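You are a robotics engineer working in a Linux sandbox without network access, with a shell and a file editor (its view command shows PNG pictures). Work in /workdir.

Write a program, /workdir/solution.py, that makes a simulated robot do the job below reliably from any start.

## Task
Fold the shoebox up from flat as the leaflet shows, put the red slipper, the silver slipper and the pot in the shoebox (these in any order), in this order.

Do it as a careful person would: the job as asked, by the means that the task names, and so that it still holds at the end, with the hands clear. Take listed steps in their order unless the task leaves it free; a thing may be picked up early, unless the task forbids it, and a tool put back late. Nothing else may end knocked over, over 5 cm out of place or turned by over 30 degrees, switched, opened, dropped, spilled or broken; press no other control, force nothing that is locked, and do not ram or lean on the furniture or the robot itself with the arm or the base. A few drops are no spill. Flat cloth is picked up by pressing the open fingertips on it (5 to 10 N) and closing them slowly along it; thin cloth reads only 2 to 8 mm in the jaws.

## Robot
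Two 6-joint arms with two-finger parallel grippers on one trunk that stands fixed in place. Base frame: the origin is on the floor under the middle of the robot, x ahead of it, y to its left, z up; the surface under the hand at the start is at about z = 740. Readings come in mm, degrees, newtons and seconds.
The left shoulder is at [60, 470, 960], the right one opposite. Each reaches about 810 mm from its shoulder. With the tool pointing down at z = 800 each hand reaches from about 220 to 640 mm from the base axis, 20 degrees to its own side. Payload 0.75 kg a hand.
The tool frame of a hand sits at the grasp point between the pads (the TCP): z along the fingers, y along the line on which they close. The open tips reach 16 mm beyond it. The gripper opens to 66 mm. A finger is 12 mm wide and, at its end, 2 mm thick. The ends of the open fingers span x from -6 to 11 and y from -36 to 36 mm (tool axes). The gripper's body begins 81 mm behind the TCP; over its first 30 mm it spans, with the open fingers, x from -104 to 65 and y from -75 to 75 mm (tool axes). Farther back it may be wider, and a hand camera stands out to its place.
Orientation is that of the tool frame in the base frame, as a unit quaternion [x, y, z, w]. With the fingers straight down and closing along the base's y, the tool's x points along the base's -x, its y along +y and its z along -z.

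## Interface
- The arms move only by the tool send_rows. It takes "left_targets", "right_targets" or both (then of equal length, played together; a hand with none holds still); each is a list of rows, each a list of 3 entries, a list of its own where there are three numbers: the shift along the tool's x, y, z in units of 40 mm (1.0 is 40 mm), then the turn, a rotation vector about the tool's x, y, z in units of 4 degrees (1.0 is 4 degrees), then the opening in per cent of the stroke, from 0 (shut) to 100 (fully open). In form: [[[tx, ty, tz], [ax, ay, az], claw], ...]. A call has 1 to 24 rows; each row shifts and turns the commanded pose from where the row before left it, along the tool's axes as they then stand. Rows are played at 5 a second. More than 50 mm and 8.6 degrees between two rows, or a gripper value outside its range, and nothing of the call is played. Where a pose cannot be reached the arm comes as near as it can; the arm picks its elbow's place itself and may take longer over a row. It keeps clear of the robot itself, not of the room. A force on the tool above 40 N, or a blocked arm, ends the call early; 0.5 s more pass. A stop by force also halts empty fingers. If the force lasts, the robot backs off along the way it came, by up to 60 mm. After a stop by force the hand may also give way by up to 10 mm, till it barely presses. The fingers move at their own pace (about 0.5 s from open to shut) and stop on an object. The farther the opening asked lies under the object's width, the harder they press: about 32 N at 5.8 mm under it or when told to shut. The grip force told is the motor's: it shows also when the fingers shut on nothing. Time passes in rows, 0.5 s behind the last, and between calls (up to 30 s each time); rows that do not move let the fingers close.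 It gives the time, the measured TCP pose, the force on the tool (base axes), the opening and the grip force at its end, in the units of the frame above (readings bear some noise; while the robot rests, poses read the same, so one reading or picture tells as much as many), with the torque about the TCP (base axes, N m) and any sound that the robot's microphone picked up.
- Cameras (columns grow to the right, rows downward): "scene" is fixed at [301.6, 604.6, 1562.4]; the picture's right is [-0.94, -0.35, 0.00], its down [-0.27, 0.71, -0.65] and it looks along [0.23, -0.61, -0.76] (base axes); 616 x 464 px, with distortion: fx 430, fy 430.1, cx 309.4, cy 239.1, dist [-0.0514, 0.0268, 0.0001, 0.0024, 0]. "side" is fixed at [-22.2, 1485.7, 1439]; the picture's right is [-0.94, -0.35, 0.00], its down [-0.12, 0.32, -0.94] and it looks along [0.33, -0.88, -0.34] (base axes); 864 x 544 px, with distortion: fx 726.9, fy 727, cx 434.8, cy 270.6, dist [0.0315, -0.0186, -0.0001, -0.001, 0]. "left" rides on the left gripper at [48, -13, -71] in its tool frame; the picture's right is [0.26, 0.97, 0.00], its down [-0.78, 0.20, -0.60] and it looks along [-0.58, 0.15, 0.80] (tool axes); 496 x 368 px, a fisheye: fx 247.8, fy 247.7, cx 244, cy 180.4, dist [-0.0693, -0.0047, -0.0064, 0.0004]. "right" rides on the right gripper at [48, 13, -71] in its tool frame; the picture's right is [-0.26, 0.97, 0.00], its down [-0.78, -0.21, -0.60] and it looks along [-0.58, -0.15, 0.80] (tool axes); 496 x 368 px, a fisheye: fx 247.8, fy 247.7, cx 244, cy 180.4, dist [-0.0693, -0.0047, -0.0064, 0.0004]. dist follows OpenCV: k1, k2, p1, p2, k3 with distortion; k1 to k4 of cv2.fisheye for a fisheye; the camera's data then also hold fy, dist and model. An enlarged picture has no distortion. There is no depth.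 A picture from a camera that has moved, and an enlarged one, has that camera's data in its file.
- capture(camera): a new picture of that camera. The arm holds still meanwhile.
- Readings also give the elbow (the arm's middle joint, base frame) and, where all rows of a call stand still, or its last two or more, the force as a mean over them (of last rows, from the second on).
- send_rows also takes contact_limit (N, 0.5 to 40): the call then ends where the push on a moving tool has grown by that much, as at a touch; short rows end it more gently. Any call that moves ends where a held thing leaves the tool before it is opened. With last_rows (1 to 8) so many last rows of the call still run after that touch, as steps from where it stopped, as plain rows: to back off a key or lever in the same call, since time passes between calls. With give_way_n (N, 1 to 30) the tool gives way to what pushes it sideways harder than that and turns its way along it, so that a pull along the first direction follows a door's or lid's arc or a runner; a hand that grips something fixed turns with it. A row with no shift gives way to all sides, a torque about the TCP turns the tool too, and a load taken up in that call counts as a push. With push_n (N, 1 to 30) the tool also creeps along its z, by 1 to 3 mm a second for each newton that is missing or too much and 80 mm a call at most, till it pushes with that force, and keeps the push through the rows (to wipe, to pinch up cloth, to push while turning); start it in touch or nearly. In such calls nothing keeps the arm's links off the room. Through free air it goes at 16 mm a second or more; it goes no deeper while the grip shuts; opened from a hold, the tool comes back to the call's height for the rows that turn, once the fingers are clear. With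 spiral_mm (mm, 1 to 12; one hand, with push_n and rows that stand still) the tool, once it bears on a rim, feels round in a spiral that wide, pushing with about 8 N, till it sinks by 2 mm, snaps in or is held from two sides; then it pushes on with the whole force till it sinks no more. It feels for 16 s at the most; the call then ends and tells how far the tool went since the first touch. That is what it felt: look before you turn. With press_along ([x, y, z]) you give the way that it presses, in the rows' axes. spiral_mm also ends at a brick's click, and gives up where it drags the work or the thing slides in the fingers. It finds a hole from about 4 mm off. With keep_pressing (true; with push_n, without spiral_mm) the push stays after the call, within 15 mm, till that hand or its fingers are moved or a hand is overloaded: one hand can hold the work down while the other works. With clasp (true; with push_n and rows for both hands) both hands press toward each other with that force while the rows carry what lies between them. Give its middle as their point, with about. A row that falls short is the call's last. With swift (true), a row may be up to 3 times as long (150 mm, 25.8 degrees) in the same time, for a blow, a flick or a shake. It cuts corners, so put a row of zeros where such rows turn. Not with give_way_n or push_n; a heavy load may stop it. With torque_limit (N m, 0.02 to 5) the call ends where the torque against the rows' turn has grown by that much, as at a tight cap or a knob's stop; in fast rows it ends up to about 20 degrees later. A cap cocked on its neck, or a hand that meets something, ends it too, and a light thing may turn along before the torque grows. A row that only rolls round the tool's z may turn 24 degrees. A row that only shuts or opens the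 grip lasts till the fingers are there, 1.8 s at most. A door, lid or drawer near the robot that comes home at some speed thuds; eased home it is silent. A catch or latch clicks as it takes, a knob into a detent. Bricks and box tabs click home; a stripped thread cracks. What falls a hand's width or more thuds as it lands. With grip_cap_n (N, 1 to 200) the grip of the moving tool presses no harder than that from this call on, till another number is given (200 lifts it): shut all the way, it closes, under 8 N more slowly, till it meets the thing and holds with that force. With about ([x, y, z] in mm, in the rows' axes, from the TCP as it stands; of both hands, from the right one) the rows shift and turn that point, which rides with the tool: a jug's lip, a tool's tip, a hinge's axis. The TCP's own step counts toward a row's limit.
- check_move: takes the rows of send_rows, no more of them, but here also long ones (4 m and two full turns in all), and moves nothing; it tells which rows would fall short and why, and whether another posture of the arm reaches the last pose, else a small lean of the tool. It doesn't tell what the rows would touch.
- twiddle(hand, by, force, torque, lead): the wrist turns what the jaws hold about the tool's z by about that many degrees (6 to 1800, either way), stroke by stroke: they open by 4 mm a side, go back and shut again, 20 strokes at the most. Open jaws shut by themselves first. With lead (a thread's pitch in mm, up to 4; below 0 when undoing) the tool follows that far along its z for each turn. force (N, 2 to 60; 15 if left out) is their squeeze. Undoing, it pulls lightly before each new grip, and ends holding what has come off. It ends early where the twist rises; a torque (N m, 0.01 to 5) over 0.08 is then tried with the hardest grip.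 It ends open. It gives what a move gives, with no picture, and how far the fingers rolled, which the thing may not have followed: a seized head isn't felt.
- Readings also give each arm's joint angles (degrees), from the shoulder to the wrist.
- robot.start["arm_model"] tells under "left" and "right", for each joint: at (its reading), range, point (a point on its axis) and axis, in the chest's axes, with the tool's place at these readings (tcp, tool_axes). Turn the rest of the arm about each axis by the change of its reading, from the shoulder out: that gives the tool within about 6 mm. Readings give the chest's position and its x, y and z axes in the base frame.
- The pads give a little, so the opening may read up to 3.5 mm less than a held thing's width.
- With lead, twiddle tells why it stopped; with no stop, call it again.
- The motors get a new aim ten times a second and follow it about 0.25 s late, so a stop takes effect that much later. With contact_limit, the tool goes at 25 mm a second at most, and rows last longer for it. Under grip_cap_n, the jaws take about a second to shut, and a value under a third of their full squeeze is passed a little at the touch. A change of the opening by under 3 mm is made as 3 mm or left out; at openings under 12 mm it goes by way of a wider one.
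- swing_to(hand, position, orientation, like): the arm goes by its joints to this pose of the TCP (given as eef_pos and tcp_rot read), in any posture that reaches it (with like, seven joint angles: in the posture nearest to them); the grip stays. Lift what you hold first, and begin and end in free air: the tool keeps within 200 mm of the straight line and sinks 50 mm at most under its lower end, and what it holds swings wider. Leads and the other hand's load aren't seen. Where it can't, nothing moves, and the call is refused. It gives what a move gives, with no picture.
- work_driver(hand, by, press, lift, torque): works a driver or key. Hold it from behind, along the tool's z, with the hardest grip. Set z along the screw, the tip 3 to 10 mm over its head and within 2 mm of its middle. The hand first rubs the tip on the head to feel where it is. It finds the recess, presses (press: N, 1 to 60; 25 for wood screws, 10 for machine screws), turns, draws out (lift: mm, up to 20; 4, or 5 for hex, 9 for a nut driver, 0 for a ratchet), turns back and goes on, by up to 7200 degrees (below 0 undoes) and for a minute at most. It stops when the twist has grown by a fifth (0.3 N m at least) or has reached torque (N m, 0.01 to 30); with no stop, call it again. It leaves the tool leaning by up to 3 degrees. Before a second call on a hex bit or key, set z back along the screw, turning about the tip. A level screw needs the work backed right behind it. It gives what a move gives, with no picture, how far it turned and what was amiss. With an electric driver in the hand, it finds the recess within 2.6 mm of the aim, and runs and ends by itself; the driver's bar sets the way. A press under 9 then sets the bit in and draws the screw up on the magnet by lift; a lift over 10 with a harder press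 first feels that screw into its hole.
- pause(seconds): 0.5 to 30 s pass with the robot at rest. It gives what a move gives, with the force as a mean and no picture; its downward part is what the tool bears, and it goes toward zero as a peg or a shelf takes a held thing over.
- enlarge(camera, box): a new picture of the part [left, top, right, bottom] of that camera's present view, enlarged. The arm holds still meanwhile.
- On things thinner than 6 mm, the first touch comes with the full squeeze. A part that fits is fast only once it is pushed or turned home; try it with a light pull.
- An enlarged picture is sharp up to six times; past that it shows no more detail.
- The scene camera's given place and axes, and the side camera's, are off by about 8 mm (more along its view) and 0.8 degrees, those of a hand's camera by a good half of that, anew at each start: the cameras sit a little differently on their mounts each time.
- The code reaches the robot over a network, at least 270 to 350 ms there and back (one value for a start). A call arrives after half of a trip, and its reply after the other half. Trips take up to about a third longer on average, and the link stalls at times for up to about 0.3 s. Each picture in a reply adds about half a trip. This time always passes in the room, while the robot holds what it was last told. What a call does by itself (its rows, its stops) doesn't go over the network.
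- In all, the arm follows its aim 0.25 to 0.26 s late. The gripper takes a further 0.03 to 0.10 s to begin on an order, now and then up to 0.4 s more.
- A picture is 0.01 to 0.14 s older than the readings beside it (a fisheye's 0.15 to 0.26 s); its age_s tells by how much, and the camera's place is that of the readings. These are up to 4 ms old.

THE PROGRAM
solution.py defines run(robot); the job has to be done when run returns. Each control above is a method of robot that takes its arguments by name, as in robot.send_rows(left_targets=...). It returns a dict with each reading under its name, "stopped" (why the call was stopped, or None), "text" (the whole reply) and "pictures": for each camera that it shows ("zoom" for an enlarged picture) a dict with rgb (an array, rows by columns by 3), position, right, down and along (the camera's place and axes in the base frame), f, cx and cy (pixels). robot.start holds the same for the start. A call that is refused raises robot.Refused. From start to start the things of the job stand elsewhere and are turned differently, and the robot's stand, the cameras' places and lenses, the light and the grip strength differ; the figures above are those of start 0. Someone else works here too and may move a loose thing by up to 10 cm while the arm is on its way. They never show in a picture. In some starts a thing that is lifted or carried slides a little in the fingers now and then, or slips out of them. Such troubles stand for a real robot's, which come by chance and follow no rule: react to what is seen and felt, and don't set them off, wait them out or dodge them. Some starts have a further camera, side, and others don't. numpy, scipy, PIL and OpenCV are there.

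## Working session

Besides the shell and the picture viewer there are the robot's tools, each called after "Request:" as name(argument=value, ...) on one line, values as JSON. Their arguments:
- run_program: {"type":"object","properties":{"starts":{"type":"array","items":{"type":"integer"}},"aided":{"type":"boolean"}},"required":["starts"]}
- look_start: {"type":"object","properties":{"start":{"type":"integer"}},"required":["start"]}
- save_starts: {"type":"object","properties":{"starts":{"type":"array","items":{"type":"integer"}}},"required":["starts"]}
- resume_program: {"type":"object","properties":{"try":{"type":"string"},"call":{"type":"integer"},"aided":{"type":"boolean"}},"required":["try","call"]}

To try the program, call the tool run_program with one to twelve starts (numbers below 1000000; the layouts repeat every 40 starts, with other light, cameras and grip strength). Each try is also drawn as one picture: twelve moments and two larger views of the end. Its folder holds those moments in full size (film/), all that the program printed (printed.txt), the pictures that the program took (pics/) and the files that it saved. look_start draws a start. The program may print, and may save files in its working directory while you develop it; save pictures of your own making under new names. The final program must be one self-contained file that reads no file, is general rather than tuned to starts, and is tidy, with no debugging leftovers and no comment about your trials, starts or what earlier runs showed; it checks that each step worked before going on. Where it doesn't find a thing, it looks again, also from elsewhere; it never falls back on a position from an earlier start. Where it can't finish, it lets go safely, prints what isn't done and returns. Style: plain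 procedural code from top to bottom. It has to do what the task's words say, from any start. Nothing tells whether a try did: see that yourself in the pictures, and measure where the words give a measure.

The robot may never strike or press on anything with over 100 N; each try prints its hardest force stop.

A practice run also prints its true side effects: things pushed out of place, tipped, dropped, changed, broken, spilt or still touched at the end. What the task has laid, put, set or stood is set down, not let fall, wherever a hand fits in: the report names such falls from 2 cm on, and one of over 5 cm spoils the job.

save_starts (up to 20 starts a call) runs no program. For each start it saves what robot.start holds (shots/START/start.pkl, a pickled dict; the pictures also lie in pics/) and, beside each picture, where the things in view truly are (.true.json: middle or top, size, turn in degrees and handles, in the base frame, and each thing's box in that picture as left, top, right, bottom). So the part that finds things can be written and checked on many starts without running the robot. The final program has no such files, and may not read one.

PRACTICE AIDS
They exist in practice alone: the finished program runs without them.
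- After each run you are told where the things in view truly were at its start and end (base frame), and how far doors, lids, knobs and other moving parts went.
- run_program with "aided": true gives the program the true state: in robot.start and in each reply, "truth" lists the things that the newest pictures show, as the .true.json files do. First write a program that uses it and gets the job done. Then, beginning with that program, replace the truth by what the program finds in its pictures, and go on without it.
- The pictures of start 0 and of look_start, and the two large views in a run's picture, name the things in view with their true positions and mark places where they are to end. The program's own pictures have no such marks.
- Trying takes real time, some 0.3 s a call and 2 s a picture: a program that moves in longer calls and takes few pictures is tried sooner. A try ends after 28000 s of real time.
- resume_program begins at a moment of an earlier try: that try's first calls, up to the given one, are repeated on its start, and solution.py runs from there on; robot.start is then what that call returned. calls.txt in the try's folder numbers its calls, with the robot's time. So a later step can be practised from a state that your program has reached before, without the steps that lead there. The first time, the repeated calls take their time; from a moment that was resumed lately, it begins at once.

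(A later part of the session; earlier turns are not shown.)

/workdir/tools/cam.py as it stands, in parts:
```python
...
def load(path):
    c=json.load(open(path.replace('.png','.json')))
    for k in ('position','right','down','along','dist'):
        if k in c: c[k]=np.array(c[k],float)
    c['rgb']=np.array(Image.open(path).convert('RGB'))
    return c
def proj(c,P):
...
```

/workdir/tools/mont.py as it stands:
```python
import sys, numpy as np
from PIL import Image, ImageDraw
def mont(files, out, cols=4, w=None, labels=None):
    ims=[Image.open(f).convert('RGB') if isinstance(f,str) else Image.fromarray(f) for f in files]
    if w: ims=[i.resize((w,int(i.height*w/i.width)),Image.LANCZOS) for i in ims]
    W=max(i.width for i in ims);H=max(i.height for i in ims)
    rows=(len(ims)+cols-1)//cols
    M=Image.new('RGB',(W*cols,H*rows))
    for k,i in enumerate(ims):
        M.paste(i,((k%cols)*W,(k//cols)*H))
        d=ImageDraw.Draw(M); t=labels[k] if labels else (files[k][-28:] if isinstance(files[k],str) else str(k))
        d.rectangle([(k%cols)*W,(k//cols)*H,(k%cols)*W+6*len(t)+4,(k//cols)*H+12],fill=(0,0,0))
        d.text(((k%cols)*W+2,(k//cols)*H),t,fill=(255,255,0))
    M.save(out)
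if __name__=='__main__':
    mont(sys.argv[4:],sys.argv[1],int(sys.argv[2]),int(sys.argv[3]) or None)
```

Request:
run_program(starts=[39], aided=true)

```text
start 39: the program crashed; ended at 11 s after 8 calls; force stops 0; side effects: none; picture: runs/004_start39/film.png
truly, at the start (base frame, mm): shoebox middle [411.0, -17.0, 741.0], turned -91.0 degrees; red slipper middle [403.0, 336.0, 758.0], turned -56.0 degrees; shoebox inside top [415.0, -17.0, 742.0], turned -91.0 degrees; silver slipper middle [327.0, -298.0, 758.0], turned 14.0 degrees; pot middle [534.0, -286.0, 759.0], turned -86.0 degrees; shoebox left front ear middle [311.0, 123.0, 741.0], turned to 0.0 degrees (shut 90.0, open 0.0); shoebox right front ear middle [305.0, -152.0, 741.0], turned to 0.0 degrees (shut 90.0, open 0.0); shoebox right outer wall middle [408.0, -152.0, 741.0], turned to 0.0 degrees (shut 90.0, open 0.0); shoebox right wall top middle [407.0, -182.0, 741.0], turned to 0.0 degrees (shut 90.0, open 0.0); shoebox front wall middle [307.0, -15.0, 741.0], turned to 0.0 degrees (shut 90.0, open 0.0); shoebox right inner wall middle [407.0, -213.0, 741.0], turned to 0.0 degrees (shut 90.0, open 0.0); shoebox left outer wall middle [414.0, 117.0, 741.0], turned to 0.0 degrees (shut 90.0, open 0.0); shoebox left wall top middle [415.0, 148.0, 741.0], turned to 0.0 degrees (shut 90.0, open 0.0); shoebox left inner wall middle [416.0, 178.0, 741.0], turned to 0.0 degrees (shut 90.0, open 0.0); shoebox right back ear middle [511.0, -157.0, 741.0], turned to 0.0 degrees (shut 90.0, open 0.0); shoebox left back ear middle [517.0, 118.0, 741.0], turned to 0.0 degrees (shut 90.0, open 0.0)
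truly, at the end (base frame, mm): shoebox middle [411.0, -17.0, 741.0], turned -91.0 degrees; red slipper middle [403.0, 336.0, 758.0], turned -56.0 degrees; shoebox inside top [415.0, -17.0, 742.0], turned -91.0 degrees; silver slipper middle [327.0, -298.0, 758.0], turned 14.0 degrees; pot middle [534.0, -286.0, 759.0], turned -86.0 degrees; shoebox right front ear middle [305.0, -152.0, 741.0], turned to 0.0 degrees (shut 90.0, open 0.0); shoebox right outer wall middle [408.0, -152.0, 741.0], turned to 0.0 degrees (shut 90.0, open 0.0); shoebox right wall top middle [407.0, -182.0, 741.0], turned to 0.0 degrees (shut 90.0, open 0.0); shoebox right inner wall middle [407.0, -213.0, 741.0], turned to 0.0 degrees (shut 90.0, open 0.0); shoebox front wall middle [307.0, -15.0, 741.0], turned to 0.0 degrees (shut 90.0, open 0.0); shoebox right back ear middle [511.0, -157.0, 741.0], turned to 0.0 degrees (shut 90.0, open 0.0); shoebox back wall middle [516.0, -20.0, 741.0], turned to 0.0 degrees (shut 90.0, open 0.0); shoebox left front ear middle [311.0, 123.0, 741.0], turned to 0.0 degrees (shut 90.0, open 0.0); shoebox left outer wall middle [414.0, 117.0, 741.0], turned to 0.0 degrees (shut 90.0, open 0.0); shoebox left wall top middle [415.0, 148.0, 741.0], turned to 0.0 degrees (shut 90.0, open 0.0); shoebox left inner wall middle [416.0, 178.0, 741.0], turned to 0.0 degrees (shut 90.0, open 0.0)
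truly, parts that move: shoebox left front ear turns from 90 (shut) to 0 (open) degrees: 0 at the start, 0 to 0 on the way, 0 at the end; shoebox right front ear turns from 90 (shut) to 0 (open) degrees: 0 at the start, 0 to 0 on the way, 0 at the end; shoebox right outer wall turns from 90 (shut) to 0 (open) degrees: 0 at the start, 0 to 0 on the way, 0 at the end; shoebox right wall top turns from 90 (shut) to 0 (open) degrees: 0 at the start, 0 to 0 on the way, 0 at the end; shoebox front wall turns from 90 (shut) to 0 (open) degrees: 0 at the start, 0 to 0 on the way, 0 at the end; shoebox right inner wall turns from 90 (shut) to 0 (open) degrees: 0 at the start, 0 to 0 on the way, 0 at the end; shoebox left outer wall turns from 90 (shut) to 0 (open) degrees: 0 at the start, 0 to 0 on the way, 0 at the end; shoebox left wall top turns from 90 (shut) to 0 (open) degrees: 0 at the start, 0 to 0 on the way, 0 at the end
5, 17.2, 0.0, 65.6, 0.0, 98.1, 60.4]
left_elbow: [132.1, 343.1, 1229.0]
right_eef_pos: [317.4, -158.1, 1074.9]
right_tcp_rot: [-0.001, 1.0, -0.004, -0.003]
right_force: [0.3, 1.2, -0.5]
right_mean force: [-0.54, -0.2, -0.55]
right_moment: [0.04, -0.06, 0.02]
right_opening: 65.9
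right_finger_force: 0.0
right_joint angles: [50.5, 9.4, 0.0, 75.2, 0.0, 96.1, 50.4]
right_elbow: [129.0, -386.9, 1246.1]
right joints allow a turn about the tool's z of: [120.0, -220.0]
chest position: [-0.0, 0.2, 960.0]
chest axes: [[1.0, 0.0, 0.0], [0.0, 1.0, 0.0], [0.0, 0.0, 1.0]]
dict_keys(['stopped', 'text', 'time', 'left_eef_pos', 'left_tcp_rot', 'left_force', 'left_mean force', 'left_moment', 'left_opening', 'left_finger_force', 'left_joint angles', 'left_elbow', 'right_eef_pos', 'right_tcp_rot', 'right_force', 'right_mean force', 'right_moment', 'right_opening', 'right_finger_force', 'right_joint angles', 'right_elbow', "right joints allow a turn about the tool's z of", 'chest position', 'chest axes', 'truth', 'pictures'])
zero 2.4 [317.4, -158.2, 1074.9] [-0.006 -0.008 -1.   ] [-0.3, -0.6, 0.4] 65.9 [50.5, 9.4, 0.0, 75.2, 0.0, 96.1, 50.4] None [] 16
down120 3.9 [315.9, -159.6, 963.7] [ 0.002  0.002 -1.   ] [-0.2, -0.2, 3.5] 65.9 [50.5, 10.4, 0.0, 95.2, 0.0, 74.2, 50.4] None [] 16
zero 5.3 [315.9, -160.0, 962.6] [ 0.002  0.002 -1.   ] [0.1, 0.6, 4.3] 65.9 [50.5, 10.5, 0.0, 95.4, 0.0, 74.0, 50.4] None [] 16
zero 6.8 [315.8, -160.0, 961.6] [ 0.002  0.    -1.   ] [-0.9, -1.0, 2.7] 65.9 [50.5, 10.5, 0.0, 95.5, 0.0, 74.0, 50.4] None [] 16
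up120 8.3 [316.7, -156.6, 1065.0] [-0.02  -0.024 -1.   ] [0.8, -0.5, -3.9] 65.9 [50.7, 10.3, 0.0, 75.9, 0.0, 95.6, 50.5] None [] 16
down160 9.9 [315.6, -157.4, 922.5] [ 0.002  0.002 -1.   ] [1.4, 0.2, 3.0] 65.9 [50.7, 13.3, 0.0, 99.5, 0.0, 67.1, 50.6] None [] 16
Traceback (most recent call last):
  File "solution.py", line 16, in run
    r=robot.capture(camera='right'); show('cap',r)
                                     ~~~~^^^^^^^^^
  File "solution.py", line 4, in show
    print(tag, r['time'], r[h+'_eef_pos'], np.round(Rot.from_quat(r[h+'_tcp_rot']).as_matrix()[:,2],3), r[h+'_force'], r[h+'_opening'], r[h+'_joint angles'], r['stopped'], list(r.get('pictures',{})), len(r.get('truth',[])))
               ~^^^^^^^^
KeyError: 'time'
```

```bash
cd /workdir && head -8 runs/004_start39/printed.txt; ls runs/004_start39/ runs/004_start39/pics runs/004_start39/film
```

```text
/workdir/runs/004_start39 True
start 0.0 [317.4, -158.1, 1074.9] [-0.006 -0.008 -1.   ] [0.1, 0.8, -0.8] 65.9 [50.5, 9.4, 0.0, 75.2, 0.0, 96.0, 50.4] None ['scene', 'right', 'left', 'side'] 16
zero 0.9 [317.4, -158.1, 1074.9] [-0.006 -0.008 -1.   ] [0.3, 1.2, -0.5] 65.9 [50.5, 9.4, 0.0, 75.2, 0.0, 96.1, 50.4] None [] 16
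time: 0.9
left_eef_pos: [276.6, 86.9, 1067.1]
left_tcp_rot: [0.001, 1.0, 0.007, -0.003]
left_force: [1.3, -2.6, 2.3]
left_mean force: [1.5, -2.77, 2.28]
runs/004_start39/:
calls.txt
film
film.png
pics
printed.txt
solution.py

runs/004_start39/film:
00_0s.png
01_0s.png
02_0s.png
03_5s.png
04_5s.png
05_5s.png
06_5s.png
07_5s.png
08_5s.png
09_11s.png
10_11s.png
11_11s.png

runs/004_start39/pics:
000_left.json
000_left.png
000_right.json
000_right.png
000_scene.json
000_scene.png
000_side.json
000_side.png
009_right.json
009_right.png
```

```bash
cd /workdir && mkdir -p dev && cat > dev/lib0.py <<'E'
import numpy as np, pickle, sys, os
from scipy.spatial.transform import Rotation as Rot
np.set_printoptions(precision=1,suppress=True,linewidth=200)
LOG=open('log.txt','w'); REC=[]
def log(*a): print(*a,file=LOG,flush=True)
class G: pass
S=G()
def pose(r,h):
    T=np.eye(4); T[:3,:3]=Rot.from_quat(r[h+'_tcp_rot']).as_matrix(); T[:3,3]=r[h+'_eef_pos']; return T
def init(robot,cmd=None):
    S.robot=robot; S.r=robot.start
    S.cmd={h:pose(robot.start,h) for h in ('left','right')}
    S.grip={h:100. for h in ('left','right')}
    S.n=0
    if cmd:
        st=pickle.load(open(cmd[0]+'/rec.pkl','rb')); e=[x for x in st if x['n']==cmd[1]][0]
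        S.cmd={h:T.copy() for h,T in e['cmd'].items()}; S.grip=dict(e['grip']); S.n=cmd[1]; REC.extend(x for x in st if x['n']<=cmd[1]); S.r=[x for x in REC if 'time' in x['r']][-1]['r']
def call(name,**k):
    r=getattr(S.robot,name)(**k); S.n+=1
    if 'time' in r: S.r=r
    return r
def rec(name,r,tag=''):
    d={k:v for k,v in r.items() if k!='pictures'}
    REC.append(dict(n=S.n,name=name,tag=tag,r=d,cmd={h:T.copy() for h,T in S.cmd.items()},grip=dict(S.grip)))
    pickle.dump(REC,open('rec.pkl','wb'))
def steps(A,B,mm,deg):
    d=B[:3,3]-A[:3,3]; w=Rot.from_matrix(B[:3,:3]@A[:3,:3].T).as_rotvec()
    n=max(1,int(np.ceil(max(np.linalg.norm(d)/mm,np.degrees(np.linalg.norm(w))/deg)-1e-6)))
    out=[]
    for i in range(1,n+1):
        T=np.eye(4); T[:3,3]=A[:3,3]+d*i/n; T[:3,:3]=Rot.from_rotvec(w*i/n).as_matrix()@A[:3,:3]; out.append(T)
    return out
def row(A,B,g):
    D=np.linalg.inv(A)@B
    return [list(map(float,D[:3,3]/40)),list(map(float,np.degrees(Rot.from_matrix(D[:3,:3]).as_rotvec())/4)),float(g)]
def ang(t):
    n=t['name'][8:]; return ''.join(w[0] for w in n.split()).upper()
def tr(r):
    T={ang(t):t['now'] for t in r.get('truth',[]) if 'now' in t}
    b=[t for t in r.get('truth',[]) if t['name']=='shoebox']
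    s=' '.join(f"{k}={T[k]:.0f}" for k in ('FW','BW','LFE','LBE','RFE','RBE','LOW','LWT','LIW','ROW','RWT','RIW') if k in T and abs(T[k])>0.4)
    return (f"box{[int(x) for x in b[0]['centre']]} {b[0]['yaw']:.0f}/{b[0]['tilt']:.0f} " if b else '')+s
def status(r,hs,tag=''):
    s=f"#{S.n} {tag} t={r['time']:.0f}"
    for h in hs:
        M=pose(r,h); C=S.cmd[h]
        s+=f" {h[0].upper()}{M[:3,3]} c-m{C[:3,3]-M[:3,3]} a{np.degrees(Rot.from_matrix(C[:3,:3]@M[:3,:3].T).magnitude()):.1f} F{np.array(r.get(h+'_mean force',r[h+'_force']))} o{r[h+'_opening']:.0f}"
    log(s,tr(r),'STOP '+str(r['stopped']) if r['stopped'] else '')
def go(left=None,right=None,gl=None,gr=None,mm=30,deg=7,tag='',hold=0,**k):
    paths={}
    for h,w,g in (('left',left,gl),('right',right,gr)):
        if w is None and g is None: continue
        if g is not None: S.grip[h]=g
        if w is None: w=S.cmd[h]
        if isinstance(w,np.ndarray) and w.ndim==2: w=[w]
        p=[];A=S.cmd[h]
        for B in w: p+=steps(A,B,mm,deg); A=B
        paths[h]=p
    n=max(map(len,paths.values()))+hold
    for h in paths: paths[h]+=[paths[h][-1]]*(n-len(paths[h]))
    for i in range(0,n,24):
        a={}
        for h,p in paths.items():
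            rows=[]
            for B in p[i:i+24]: rows.append(row(S.cmd[h],B,S.grip[h])); S.cmd[h]=B
            a[h+'_targets']=rows
        r=call('send_rows',**a,**k); status(r,paths,tag)
        if r['stopped'] or k.get('push_n'):
            log('   ',r['text'].split('time:')[0].strip()[:400])
            for h in paths: S.cmd[h]=pose(r,h)
        rec('rows',r,tag)
        if r['stopped']: break
    return r
def cap(c):
    r=call('capture',camera=c); rec('cap',r); log(f'#{S.n} cap {c}',tr(r)); return r['pictures'][c]
def zoom(c,box):
    r=call('enlarge',camera=c,box=[int(b) for b in box]); rec('zoom',r); log(f'#{S.n} zoom {c}',tr(r)); return r['pictures']['zoom']
def zoom_at(c,P,w):
    sys.path.insert(0,'/workdir/tools'); from cam import proj
    pic=S.pics[c]; uv=proj(pic,np.array([P],float))[0]; d=np.linalg.norm(np.array(P)-pic['position']); s=w/2*pic['f']/d
    H,W=pic['rgb'].shape[:2]
    return zoom(c,[max(0,uv[0]-s),max(0,uv[1]-s*H/W),min(W,uv[0]+s),min(H,uv[1]+s*H/W)])
def P(p,z=(0,0,-1),y=(0,1,0)):
    z=np.array(z,float); z/=np.linalg.norm(z); y=np.array(y,float); y=y-z*(y@z); y/=np.linalg.norm(y)
    T=np.eye(4); T[:3,0]=np.cross(y,z); T[:3,1]=y; T[:3,2]=z; T[:3,3]=p; return T
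def sh(T,d):
    T=T.copy(); T[:3,3]+=d; return T
E
cat > solution.py <<'E'
import sys; sys.path.insert(0,'/workdir/dev')
from lib0 import *
def run(robot):
    init(robot); S.pics=robot.start['pictures']
    go(left=P([330,300,1000]),right=P([330,-60,900]))
    cap('right')
    for i in range(5): go(right=sh(S.cmd['right'],[3,0,0]),tag='x+3')
    for i in range(7): go(right=sh(S.cmd['right'],[-3,0,0]),tag='x-3')
    go(gr=0); cap('right'); zoom('right',[120,90,370,280])
    r=call('check_move',right_targets=[[[-10,0,0],[0,0,0],0]]); log(r['text'])
    go(right=P([411,-60,800]))
    cap('right')
    for i in range(22): go(right=sh(S.cmd['right'],[0,0,-4]),tag='z-4',hold=2)
    cap('right'); zoom_at('side',[411,-60,790],250); zoom_at('scene',[411,-60,790],250)
    go(right=sh(S.cmd['right'],[0,0,80]))
    go(right=sh(S.cmd['right'],[0,0,-100]),contact_limit=4,mm=10)
    go(right=S.cmd['right'],hold=2)
    go(right=sh(S.cmd['right'],[0,0,80]))
    go(right=sh(S.cmd['right'],[0,0,-50]))
    go(right=S.cmd['right'],hold=2,push_n=5)
    go(right=S.cmd['right'],hold=2)
    go(right=sh(S.cmd['right'],[0,0,80]))
    r=call('swing_to',hand='right',position=[411,-60,900],orientation=[0,1,0,0]); S.cmd['right']=P([411,-60,900]); status(r,['right'],'swing'); log(r['text'][:200])
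    go(right=S.cmd['right'],hold=2)
E
```

```text
(no output)
```

Request:
run_program(starts=[39], aided=true)

```text
start 39: the program ran to its end; ended at 70 s after 55 calls; force stops 1, the hardest at 40 N; side effects: none; picture: runs/005_start39/film.png
truly, at the start (base frame, mm): shoebox middle [411.0, -17.0, 741.0], turned -91.0 degrees; red slipper middle [403.0, 336.0, 758.0], turned -56.0 degrees; shoebox inside top [415.0, -17.0, 742.0], turned -91.0 degrees; silver slipper middle [327.0, -298.0, 758.0], turned 14.0 degrees; pot middle [534.0, -286.0, 759.0], turned -86.0 degrees; shoebox left front ear middle [311.0, 123.0, 741.0], turned to 0.0 degrees (shut 90.0, open 0.0); shoebox right front ear middle [305.0, -152.0, 741.0], turned to 0.0 degrees (shut 90.0, open 0.0); shoebox right outer wall middle [408.0, -152.0, 741.0], turned to 0.0 degrees (shut 90.0, open 0.0); shoebox right wall top middle [407.0, -182.0, 741.0], turned to 0.0 degrees (shut 90.0, open 0.0); shoebox front wall middle [307.0, -15.0, 741.0], turned to 0.0 degrees (shut 90.0, open 0.0); shoebox right inner wall middle [407.0, -213.0, 741.0], turned to 0.0 degrees (shut 90.0, open 0.0); shoebox left outer wall middle [414.0, 117.0, 741.0], turned to 0.0 degrees (shut 90.0, open 0.0); shoebox left wall top middle [415.0, 148.0, 741.0], turned to 0.0 degrees (shut 90.0, open 0.0); shoebox left inner wall middle [416.0, 178.0, 741.0], turned to 0.0 degrees (shut 90.0, open 0.0); shoebox right back ear middle [511.0, -157.0, 741.0], turned to 0.0 degrees (shut 90.0, open 0.0); shoebox left back ear middle [517.0, 118.0, 741.0], turned to 0.0 degrees (shut 90.0, open 0.0)
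truly, at the end (base frame, mm): shoebox middle [419.0, -10.0, 741.0], turned -91.0 degrees; red slipper middle [403.0, 336.0, 758.0], turned -56.0 degrees; shoebox inside top [423.0, -10.0, 742.0], turned -91.0 degrees; silver slipper middle [327.0, -298.0, 758.0], turned 14.0 degrees; pot middle [534.0, -286.0, 759.0], turned -86.0 degrees; shoebox right outer wall middle [416.0, -145.0, 741.0], turned to 0.0 degrees (shut 90.0, open 0.0); shoebox right wall top middle [415.0, -175.0, 741.0], turned to -0.0 degrees (shut 90.0, open 0.0); shoebox front wall middle [314.0, -8.0, 741.0], turned to 0.3 degrees (shut 90.0, open 0.0); shoebox back wall middle [523.0, -12.0, 741.0], turned to 0.2 degrees (shut 90.0, open 0.0); shoebox right front ear middle [313.0, -146.0, 741.0], turned to 0.2 degrees (shut 90.0, open 0.0); shoebox right back ear middle [519.0, -150.0, 741.0], turned to 0.2 degrees (shut 90.0, open 0.0); shoebox right inner wall middle [414.0, -206.0, 741.0], turned to -0.0 degrees (shut 90.0, open 0.0); shoebox left outer wall middle [422.0, 124.0, 741.0], turned to 0.0 degrees (shut 90.0, open 0.0); shoebox left front ear middle [319.0, 130.0, 741.0], turned to 0.2 degrees (shut 90.0, open 0.0); shoebox left back ear middle [525.0, 125.0, 741.0], turned to 0.2 degrees (shut 90.0, open 0.0); shoebox left wall top middle [422.0, 155.0, 741.0], turned to -0.0 degrees (shut 90.0, open 0.0)
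truly, parts that move: shoebox left front ear turns from 90 (shut) to 0 (open) degrees: 0 at the start, 0 to 0.3 on the way, 0.2 at the end; shoebox right front ear turns from 90 (shut) to 0 (open) degrees: 0 at the start, 0 to 0.2 on the way, 0.2 at the end; shoebox right outer wall turns from 90 (shut) to 0 (open) degrees: 0 at the start, 0 to 0.2 on the way, 0 at the end; shoebox right wall top turns from 90 (shut) to 0 (open) degrees: 0 at the start, 0 to 0 on the way, -0 at the end; shoebox front wall turns from 90 (shut) to 0 (open) degrees: 0 at the start, 0 to 0.3 on the way, 0.3 at the end; shoebox right inner wall turns from 90 (shut) to 0 (open) degrees: 0 at the start, 0 to 0 on the way, -0 at the end; shoebox left outer wall turns from 90 (shut) to 0 (open) degrees: 0 at the start, 0 to 0.2 on the way, 0 at the end; shoebox left wall top turns from 90 (shut) to 0 (open) degrees: 0 at the start, 0 to 0 on the way, -0 at the end
```

```bash
cd /workdir && d=$(ls -d runs/* | tail -1); sed 's/box\[411, -17, 741\] -91\/0//' $d/log.txt; python3 tools/mont.py view/m.png 3 0 $(ls $d/pics/*.png | tail -n +5)
```

```text
#1  t=2 L[330.4 299.1 997.1] c-m[-0.4  0.9  2.9] a0.8 F[ 7.  -4.2  2.3] o66 R[331.7 -61.8 903.5] c-m[-1.7  1.8 -3.5] a0.3 F[-4.2 -7.1  1.3] o66   
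#2 cap right  
#3 x+3 t=4 R[332.5 -60.3 903.5] c-m[ 0.5  0.3 -3.5] a0.4 F[-5.  -8.  -0.3] o66   
#4 x+3 t=5 R[335.3 -59.9 903.4] c-m[ 0.7 -0.1 -3.4] a0.6 F[-6.7 -8.4 -1.1] o66   
#5 x+3 t=6 R[338.7 -60.3 903.4] c-m[ 0.3  0.3 -3.4] a0.5 F[-6.7 -8.2 -1.6] o66   
#6 x+3 t=7 R[342.1 -59.5 903.4] c-m[-0.1 -0.5 -3.4] a0.6 F[-5.9 -7.1 -2.3] o66   
#7 x+3 t=8 R[343.9 -59.4 903.1] c-m[ 1.1 -0.6 -3.1] a0.6 F[-7.  -9.3 -0.7] o66   
#8 x-3 t=9 R[344.  -59.2 903.1] c-m[-2.  -0.8 -3.1] a0.6 F[-0.6 -1.1  1.3] o66   
#9 x-3 t=10 R[341.4 -60.  900.6] c-m[-2.4  0.  -0.6] a0.2 F[2.9 3.4 1.4] o66   
#10 x-3 t=11 R[337.9 -59.7 897.7] c-m[-1.9 -0.3  2.3] a0.4 F[3.4 4.5 1. ] o66   
#11 x-3 t=12 R[334.4 -60.9 893.6] c-m[-1.4  0.9  6.4] a0.7 F[5.5 6.2 0.9] o66   
#12 x-3 t=14 R[331.1 -61.1 891.5] c-m[-1.1  1.1  8.5] a1.0 F[ 6.   7.8 -0.3] o66   
#13 x-3 t=15 R[327.7 -61.6 888.4] c-m[-0.7  1.6 11.6] a1.4 F[ 7.5  9.6 -1.7] o66   
#14 x-3 t=16 R[325.5 -61.6 887.2] c-m[-1.5  1.6 12.8] a1.5 F[ 7.5  9.1 -0.6] o66   
#15  t=17 R[324.4 -61.3 887.8] c-m[-0.4  1.3 12.2] a1.4 F[ 5.6  8.1 -1.6] o0   
#16 cap right  
#17 zoom right  
right hand would fall short: row 1 (row 1: the arm is stretched; short by 243.0 mm and 0.0 degrees; no clear posture reaches the last pose from here)
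#19  t=20 R[408.2 -58.9 804.7] c-m[ 2.8 -1.1 -4.7] a0.3 F[-8.1 -7.8  1.6] o0   
#20 cap right  
#21 z-4 t=23 R[409.8 -57.9 802.1] c-m[ 1.2 -2.1 -6.1] a0.4 F[-4.3 -4.2  2.2] o0   
#22 z-4 t=24 R[410.7 -57.3 798.4] c-m[ 0.3 -2.7 -6.4] a0.5 F[-2.2 -2.   2.6] o0   
#23 z-4 t=26 R[410.6 -57.4 794.2] c-m[ 0.4 -2.6 -6.2] a0.5 F[-2.6 -2.3  2.5] o0   
#24 z-4 t=27 R[410.5 -57.5 789.7] c-m[ 0.5 -2.5 -5.7] a0.4 F[-3.3 -3.5  2.3] o0   
#25 z-4 t=28 R[411.9 -56.6 786.7] c-m[-0.9 -3.4 -6.7] a0.7 F[0.8 1.6 2.9] o0   
#26 z-4 t=30 R[411.9 -57.1 782.9] c-m[-0.9 -2.9 -6.9] a0.7 F[1.1 1.7 3. ] o0   
#27 z-4 t=31 R[411.4 -57.6 777.9] c-m[-0.4 -2.4 -5.9] a0.5 F[-1.2 -1.2  2.5] o0   
#28 z-4 t=33 R[411.  -58.2 772.9] c-m[ 0.  -1.8 -4.9] a0.3 F[-3.8 -3.7  2.9] o0   
#29 z-4 t=34 R[411.8 -57.6 770.4] c-m[-0.8 -2.4 -6.4] a0.5 F[-1.3 -1.   2.9] o0   
#30 z-4 t=36 R[411.7 -57.7 766.2] c-m[-0.7 -2.3 -6.2] a0.5 F[-2.2 -1.9  3. ] o0   
#31 z-4 t=37 R[411.8 -57.7 762.8] c-m[-0.8 -2.3 -6.8] a0.5 F[-1.2 -1.1  2.7] o0   
#32 z-4 t=39 R[411.5 -58.2 757.8] c-m[-0.5 -1.8 -5.8] a0.4 F[-3.5 -3.9  4.4] o0   
#33 z-4 t=40 R[411.9 -57.8 757.7] c-m[-0.9 -2.2 -9.7] a0.5 F[-2.9 -2.8 10.6] o0   
#34 z-4 t=42 R[412.5 -57.1 757.6] c-m[ -1.5  -2.9 -13.6] a0.7 F[-4.8 -5.5 15.1] o0 box[412, -16, 741] -91/0  
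#35 z-4 t=43 R[413.2 -56.4 757.4] c-m[ -2.2  -3.6 -17.4] a0.9 F[-7.4 -8.3 18.2] o0 box[413, -15, 741] -91/0  
#36 z-4 t=45 R[414.1 -55.1 757.4] c-m[ -3.1  -4.9 -21.4] a1.3 F[-8.4 -9.8 20.7] o0 box[414, -14, 741] -91/0  
#37 z-4 t=46 R[415.3 -54.2 757.6] c-m[ -4.3  -5.8 -25.6] a1.6 F[-10.1 -11.4  23.3] o0 box[415, -13, 741] -91/0  
#38 z-4 t=48 R[416.4 -52.6 757.5] c-m[ -5.4  -7.4 -29.5] a2.0 F[-11.2 -13.   25.9] o0 box[416, -11, 741] -91/0  
#39 z-4 t=49 R[418.5 -50.5 758.2] c-m[ -7.5  -9.5 -34.2] a2.4 F[-13.1 -14.7  31.5] o1 box[418, -11, 741] -91/0  STOP stopped in row 3 (right hand): the force on the tool passed its limit at 40 N (the readings are from after the stop); the commanded pose is now the measured one
    
#40 z-4 t=50 R[418.7 -50.3 758.1] c-m[-0.2 -0.2 -3.9] a0.2 F[2.8 3.  6.2] o0 box[418, -10, 741] -91/0  
#41 z-4 t=52 R[419.2 -49.5 758. ] c-m[-0.7 -1.  -7.8] a0.5 F[-0.1 -0.1  8.1] o0 box[419, -10, 741] -91/0  
#42 z-4 t=53 R[419.8 -48.8 758.2] c-m[ -1.3  -1.7 -12. ] a0.7 F[-0.1  0.1 11.3] o0 box[419, -9, 741] -91/0  
#43 cap right box[419, -9, 741] -91/0 
#44 zoom side box[419, -9, 741] -91/0 
#45 zoom scene box[419, -9, 741] -91/0 
#46  t=57 R[413.5 -56.2 806.8] c-m[ 5.   5.7 19.4] a1.9 F[-0.6 -0.2 -5.4] o0 box[419, -10, 741] -91/0  
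#47  t=59 R[418.2 -50.8 807.4] c-m[  0.3   0.3 -81.2] a0.1 F[ 0.1  0.  -0.1] o0 box[419, -10, 741] -91/0  STOP stopped in row 3 (right hand): the force on the tool changed by as much as was asked; the commanded pose now lies on the row's line, as far along as the tool got
    
#48  t=60 R[418.2 -50.9 807.4] c-m[0.  0.1 0. ] a0.0 F[ 0.3  0.1 -0.5] o0 box[419, -10, 741] -91/0  
#49  t=62 R[415.4 -54.  870.2] c-m[ 2.8  3.2 17.2] a2.0 F[-0.3 -0.1 -3.6] o0 box[419, -10, 741] -91/0  
#50  t=63 R[420.  -49.  848.4] c-m[ -1.8  -1.8 -11. ] a0.6 F[0.5 2.1 3.7] o0 box[419, -10, 741] -91/0  
#51  t=64 R[420.7 -48.2 840. ] c-m[-2.5 -2.6 -2.6] a0.7 F[0.7 1.3 2.8] o0 box[419, -10, 741] -91/0  
    
#52  t=66 R[420.6 -48.4 839.5] c-m[0.1 0.2 0.5] a0.2 F[0.9 1.  2.9] o0 box[419, -10, 741] -91/0  
#53  t=67 R[418.7 -50.7 891.2] c-m[ 2.   2.5 28.8] a2.7 F[ 0.5  0.6 -3.8] o0 box[419, -10, 741] -91/0  
#54 swing t=68 R[408.4 -62.7 873. ] c-m[ 2.6  2.7 27. ] a2.9 F[10.9 11.6 -1.6] o0 box[419, -10, 741] -91/0  
time: 68.5
left_eef_pos: [329.3, 301.6, 997.0]
left_tcp_rot: [-0.002, 1.0, -0.002, -0.002]
left_force: [1.6, -0.5, 1.0]
left_moment: [0.1, 0.09, 0.0]
left_opening: 65.9
left_finger_force: 0.0
left_joi
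#55  t=70 R[408.  -63.1 873.4] c-m[ 3.   3.1 26.6] a2.9 F[ 8.8 10.  -1.3] o0 box[419, -10, 741] -91/0  
```

View /workdir/view/m.png

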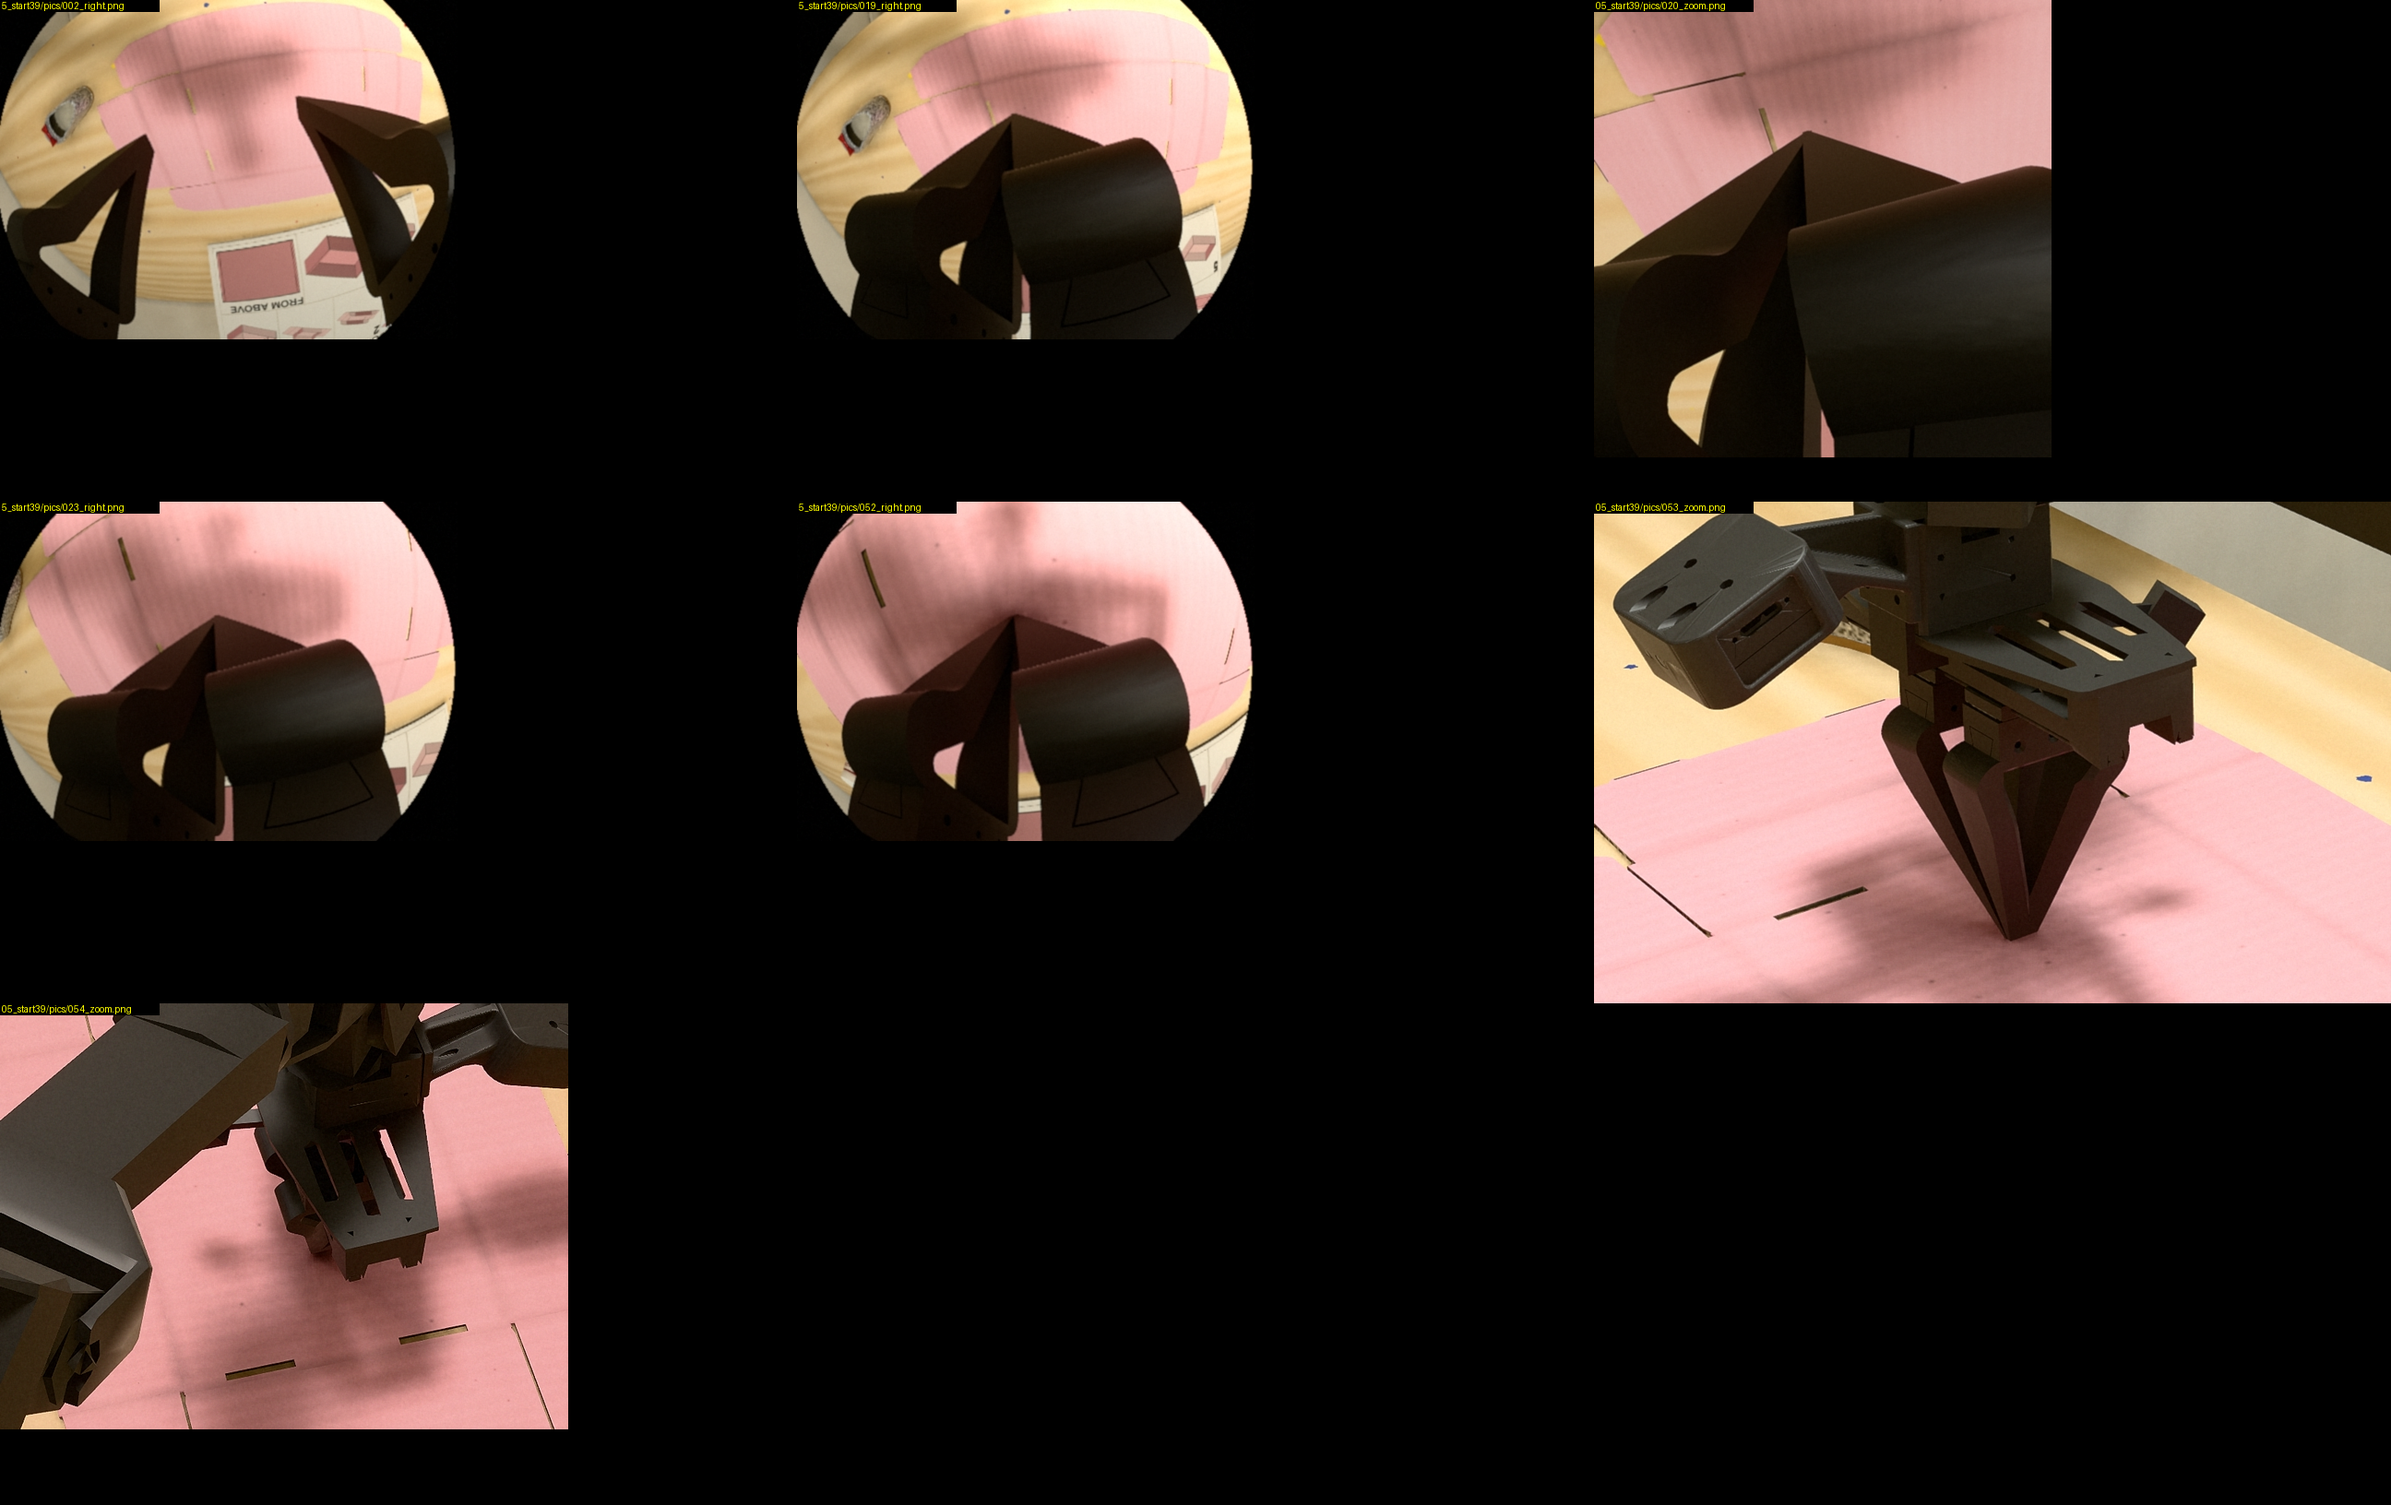

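```bash
cd /workdir && cat > dev/kin.py <<'E'
import numpy as np
from scipy.spatial.transform import Rotation as Rot
SIDE={'left':1.,'right':-1.}
UP,BEND,FORE,HAND=305.85,np.radians(11.23),300.,199.8
def rx(a): c,s=np.cos(a),np.sin(a); return np.array([[1,0,0],[0,c,-s],[0,s,c]])
def ry(a): c,s=np.cos(a),np.sin(a); return np.array([[c,0,s],[0,1,0],[-s,0,c]])
def rz(a): c,s=np.cos(a),np.sin(a); return np.array([[c,-s,0],[s,c,0],[0,0,1]])
def six(q): return np.radians(np.delete(np.array(q,float),2))
def fk(h,q,parts=False):
    s=SIDE[h]; S=np.array([60,470*s,960.])
    A=rz(-s*q[0]); E=S+A@ry(q[1]+BEND)@[0,0,UP]
    B=A@ry(q[1]+q[2]); W=E+B@[0,0,FORE]
    R=B@rz(-s*q[3])@ry(q[4])@rz(-s*q[5])
    T=np.eye(4); T[:3,:3]=R; T[:3,3]=W+R[:,2]*HAND
    return (T,S,E,W) if parts else T
def ik(h,T,near=None):
    s=SIDE[h]; W=T[:3,3]-T[:3,2]*HAND-[60,470*s,960.]
    q0=-s*np.arctan2(W[1],W[0]); r=np.hypot(W[0],W[1]); d=np.hypot(r,W[2])
    c=(d*d-UP*UP-FORE*FORE)/(2*UP*FORE); e=np.arccos(np.clip(c,-1,1))
    q1=np.arctan2(r,W[2])-np.arctan2(FORE*np.sin(e),UP+FORE*np.cos(e))-BEND; q2=e+BEND
    M=(rz(-s*q0)@ry(q1+q2)).T@T[:3,:3]
    q4=np.arccos(np.clip(M[2,2],-1,1)); q3=-s*np.arctan2(M[1,2],M[0,2]); q5=-s*np.arctan2(M[2,1],-M[2,0])
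    w=lambda a:(a+np.pi)%(2*np.pi)-np.pi
    a=np.array([q0,q1,q2,q3,q4,q5]); b=np.array([q0,q1,q2,w(q3+np.pi),-q4,w(q5+np.pi)])
    if near is not None and np.abs(b-near).sum()<np.abs(a-near).sum(): return b
    return a
def reach(h,T):
    s=SIDE[h]; return np.linalg.norm(T[:3,3]-T[:3,2]*HAND-[60,470*s,960.])
E
python3 - <<'E'
import sys,pickle; sys.path.insert(0,'/workdir/dev')
from kin import *
np.set_printoptions(precision=2,suppress=True,linewidth=200)
R=pickle.load(open('/workdir/runs/005_start39/rec.pkl','rb'))
prev=None
for e in R:
    r=e['r']
    if 'time' not in r: continue
    for h in (['left','right'] if e['n']==1 else ['right']):
        q=six(r[h+'_joint angles']); T=fk(h,q); M=np.eye(4); M[:3,:3]=Rot.from_quat(r[h+'_tcp_rot']).as_matrix(); M[:3,3]=r[h+'_eef_pos']
        qc=ik(h,e['cmd'][h],q)
        if e['n'] in (1,3,5,7,8,9,10,12,14,19,21,25,31,33,35,38,46,49,50,53,55):
            print(e['n'],e['tag'],'fkerr',T[:3,3]-M[:3,3],round(np.degrees(Rot.from_matrix(T[:3,:3]@M[:3,:3].T).magnitude()),2),'q',np.degrees(q).round(0),'qc-q',np.degrees(qc-q), 'dqc',np.degrees(qc-prev).round(1) if prev is not None else '')
    prev=qc
E
```

```text
1  fkerr [ 0.07 -0.23 -0.04] 0.14 q [ 32.  -6. 108.   0.  78.  32.] qc-q [-0.   -0.82  0.32 -0.2  -0.3  -0.  ] dqc 
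1  fkerr [ 0.09 -0.33 -0.55] 0.22 q [56. 30. 76. -0. 73. 56.] qc-q [ 0.23  0.33  0.02  0.2  -0.35  0.23] dqc 
3 x+3 fkerr [ 0.06 -0.67  0.11] 0.11 q [56. 30. 76. -0. 73. 56.] qc-q [-0.06  0.56 -0.24  0.2  -0.12 -0.06] dqc [-0.3  0.3 -0.6  0.   0.2 -0.3]
5 x+3 fkerr [-0.3   0.3  -0.28] 0.1 q [56. 31. 75. -0. 74. 56.] qc-q [-0.13  0.53 -0.29  0.2   0.16 -0.23] dqc [-0.3  0.3 -0.6  0.   0.2 -0.3]
7 x+3 fkerr [ 0.01 -0.23  0.37] 0.08 q [55. 32. 74. -0. 74. 56.] qc-q [-0.2   0.62 -0.38  0.2   0.26 -0.3 ] dqc [-0.3  0.3 -0.6  0.   0.3 -0.3]
8 x-3 fkerr [-0.15 -0.51 -0.5 ] 0.16 q [55. 32. 74. -0. 74. 56.] qc-q [ 0.08  0.17  0.22  0.2   0.01 -0.02] dqc [ 0.3 -0.3  0.6 -0.  -0.3  0.3]
9 x-3 fkerr [ 0.1  -0.06 -0.02] 0.05 q [56. 32. 74. -0. 74. 56.] qc-q [ 0.17 -0.17  0.41  0.2  -0.14  0.07] dqc [ 0.3 -0.3  0.6 -0.  -0.2  0.3]
10 x-3 fkerr [-0.35 -0.01 -0.13] 0.11 q [56. 32. 75. -0. 74. 56.] qc-q [ 0.05 -0.51  0.39  0.2  -0.08  0.05] dqc [ 0.3 -0.3  0.6 -0.  -0.2  0.3]
12 x-3 fkerr [0.48 0.21 0.09] 0.15 q [56. 32. 76. -0. 73. 56.] qc-q [ 0.13 -1.17  0.32  0.2  -0.05  0.13] dqc [ 0.3 -0.3  0.6 -0.  -0.2  0.3]
14 x-3 fkerr [-0.37  0.2   0.33] 0.2 q [57. 32. 77. -0. 73. 57.] qc-q [ 0.12 -1.71  0.42  0.2  -0.21  0.12] dqc [ 0.3 -0.3  0.5 -0.  -0.2  0.3]
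19  fkerr [ 0.01 -0.51 -0.52] 0.05 q [50. 48. 65.  0. 68. 50.] qc-q [-0.27  0.52 -0.14  0.   -0.58 -0.47] dqc [ -7.8  18.1 -12.9  -0.   -5.3  -7.8]
21 z-4 fkerr [-0.46 -0.18 -0.72] 0.26 q [50. 48. 65.  0. 67. 50.] qc-q [-0.27  0.48  0.18  0.   -0.56 -0.37] dqc [ 0.   0.4  0.1  0.  -0.5 -0. ]
25 z-4 fkerr [-0.28 -0.24  0.07] 0.15 q [50. 50. 65.  0. 65. 50.] qc-q [-0.17  0.51  0.42  0.   -0.33 -0.27] dqc [ 0.   0.4  0.1  0.  -0.5  0. ]
31 z-4 fkerr [ 0.2  -0.16 -0.57] 0.1 q [50. 52. 65.  0. 63. 50.] qc-q [-0.07  0.48  0.36  0.   -0.45 -0.27] dqc [ 0.   0.4 -0.   0.  -0.4 -0. ]
33 z-4 fkerr [ 0.1  -0.06 -0.19] 0.06 q [50. 53. 65.  0. 62. 50.] qc-q [-0.07  0.85  0.31  0.   -0.77 -0.27] dqc [ 0.   0.4 -0.   0.  -0.4  0. ]
35 z-4 fkerr [-0.3   0.07  0.13] 0.11 q [50. 53. 65.  0. 62. 50.] qc-q [-0.07  1.75  0.21 -0.1  -1.07 -0.17] dqc [ 0.   0.5 -0.1  0.  -0.4  0. ]
38 z-4 fkerr [-0.08  0.26  0.09] 0.2 q [50. 53. 64.  0. 61. 50.] qc-q [-0.07  2.84  0.57 -0.1  -1.41 -0.07] dqc [ 0.   0.5 -0.1  0.  -0.4  0. ]
46  fkerr [ 0.31 -0.51 -0.51] 0.11 q [49. 48. 63.  0. 68. 49.] qc-q [ 0.   -1.42 -1.27  0.14  0.72  0.04] dqc [ 0.  -7.6 -1.6 -0.   9.2  0. ]
49  fkerr [-0.29  0.3  -0.22] 0.13 q [50. 44. 58.  0. 78. 49.] qc-q [-0.06 -1.61 -0.39  0.04 -0.06  0.13] dqc [ 0.  -5.4 -5.8 -0.  11.1  0. ]
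50  fkerr [ 0.29 -0.14 -0.03] 0.09 q [49. 45. 61.  0. 71. 49.] qc-q [ 0.04  0.68  0.89  0.04 -0.91  0.11] dqc [ 0.   3.   4.3  0.  -7.3 -0. ]
53  fkerr [ 0.05 -0.21  0.07] 0.1 q [49. 45. 53.  0. 82. 49.] qc-q [ 0.01 -2.65 -0.61  0.06  0.47  0.11] dqc [ 0.  -3.9 -8.4 -0.  12.3  0. ]
55  fkerr [ 0.26 -0.05  0.19] 0.13 q [49. 44. 58.  0. 81. 49.] qc-q [ 0.03 -2.65 -0.29 -0.1   0.15  0.03] dqc [ 0.  -0.5  4.7 -0.2 -1.  -0.1]
```

```bash
cd /workdir && python3 - <<'E'
import sys; sys.path.insert(0,'/workdir/tools')
from cam import *; from mont import mont
def rect(c,cx,cy,a,u0,u1,v0,v1,s,z=741.7):
    U,V=np.meshgrid(np.arange(u1,u0,-s),np.arange(v1,v0,-s),indexing='ij')
    a=np.radians(a); X=cx+U*np.cos(a)-V*np.sin(a); Y=cy+U*np.sin(a)+V*np.cos(a)
    uv=proj(c,np.stack([X,Y,np.full_like(X,z)],-1)).astype(np.float32)
    return cv2.remap(c['rgb'],uv[...,0],uv[...,1],cv2.INTER_CUBIC)
c=load('runs/003_start5/pics/008_zoom.png')
im=rect(c,454,1,15.2,-160,160,-260,260,.3)
for u in range(-150,160,10): cv2.line(im,(0,int((160-u)/.3)),(10,int((160-u)/.3)),(0,0,0),1); cv2.putText(im,str(u),(12,int((160-u)/.3)+3),0,.35,(0,0,0))
for v in range(-250,260,10): cv2.line(im,(int((260-v)/.3),0),(int((260-v)/.3),10),(0,0,0),1); cv2.putText(im,str(v),(int((260-v)/.3)-12,22),0,.35,(0,0,0))
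Image.fromarray(im).save('view/m.png')
E
```

```text
(no output)
```

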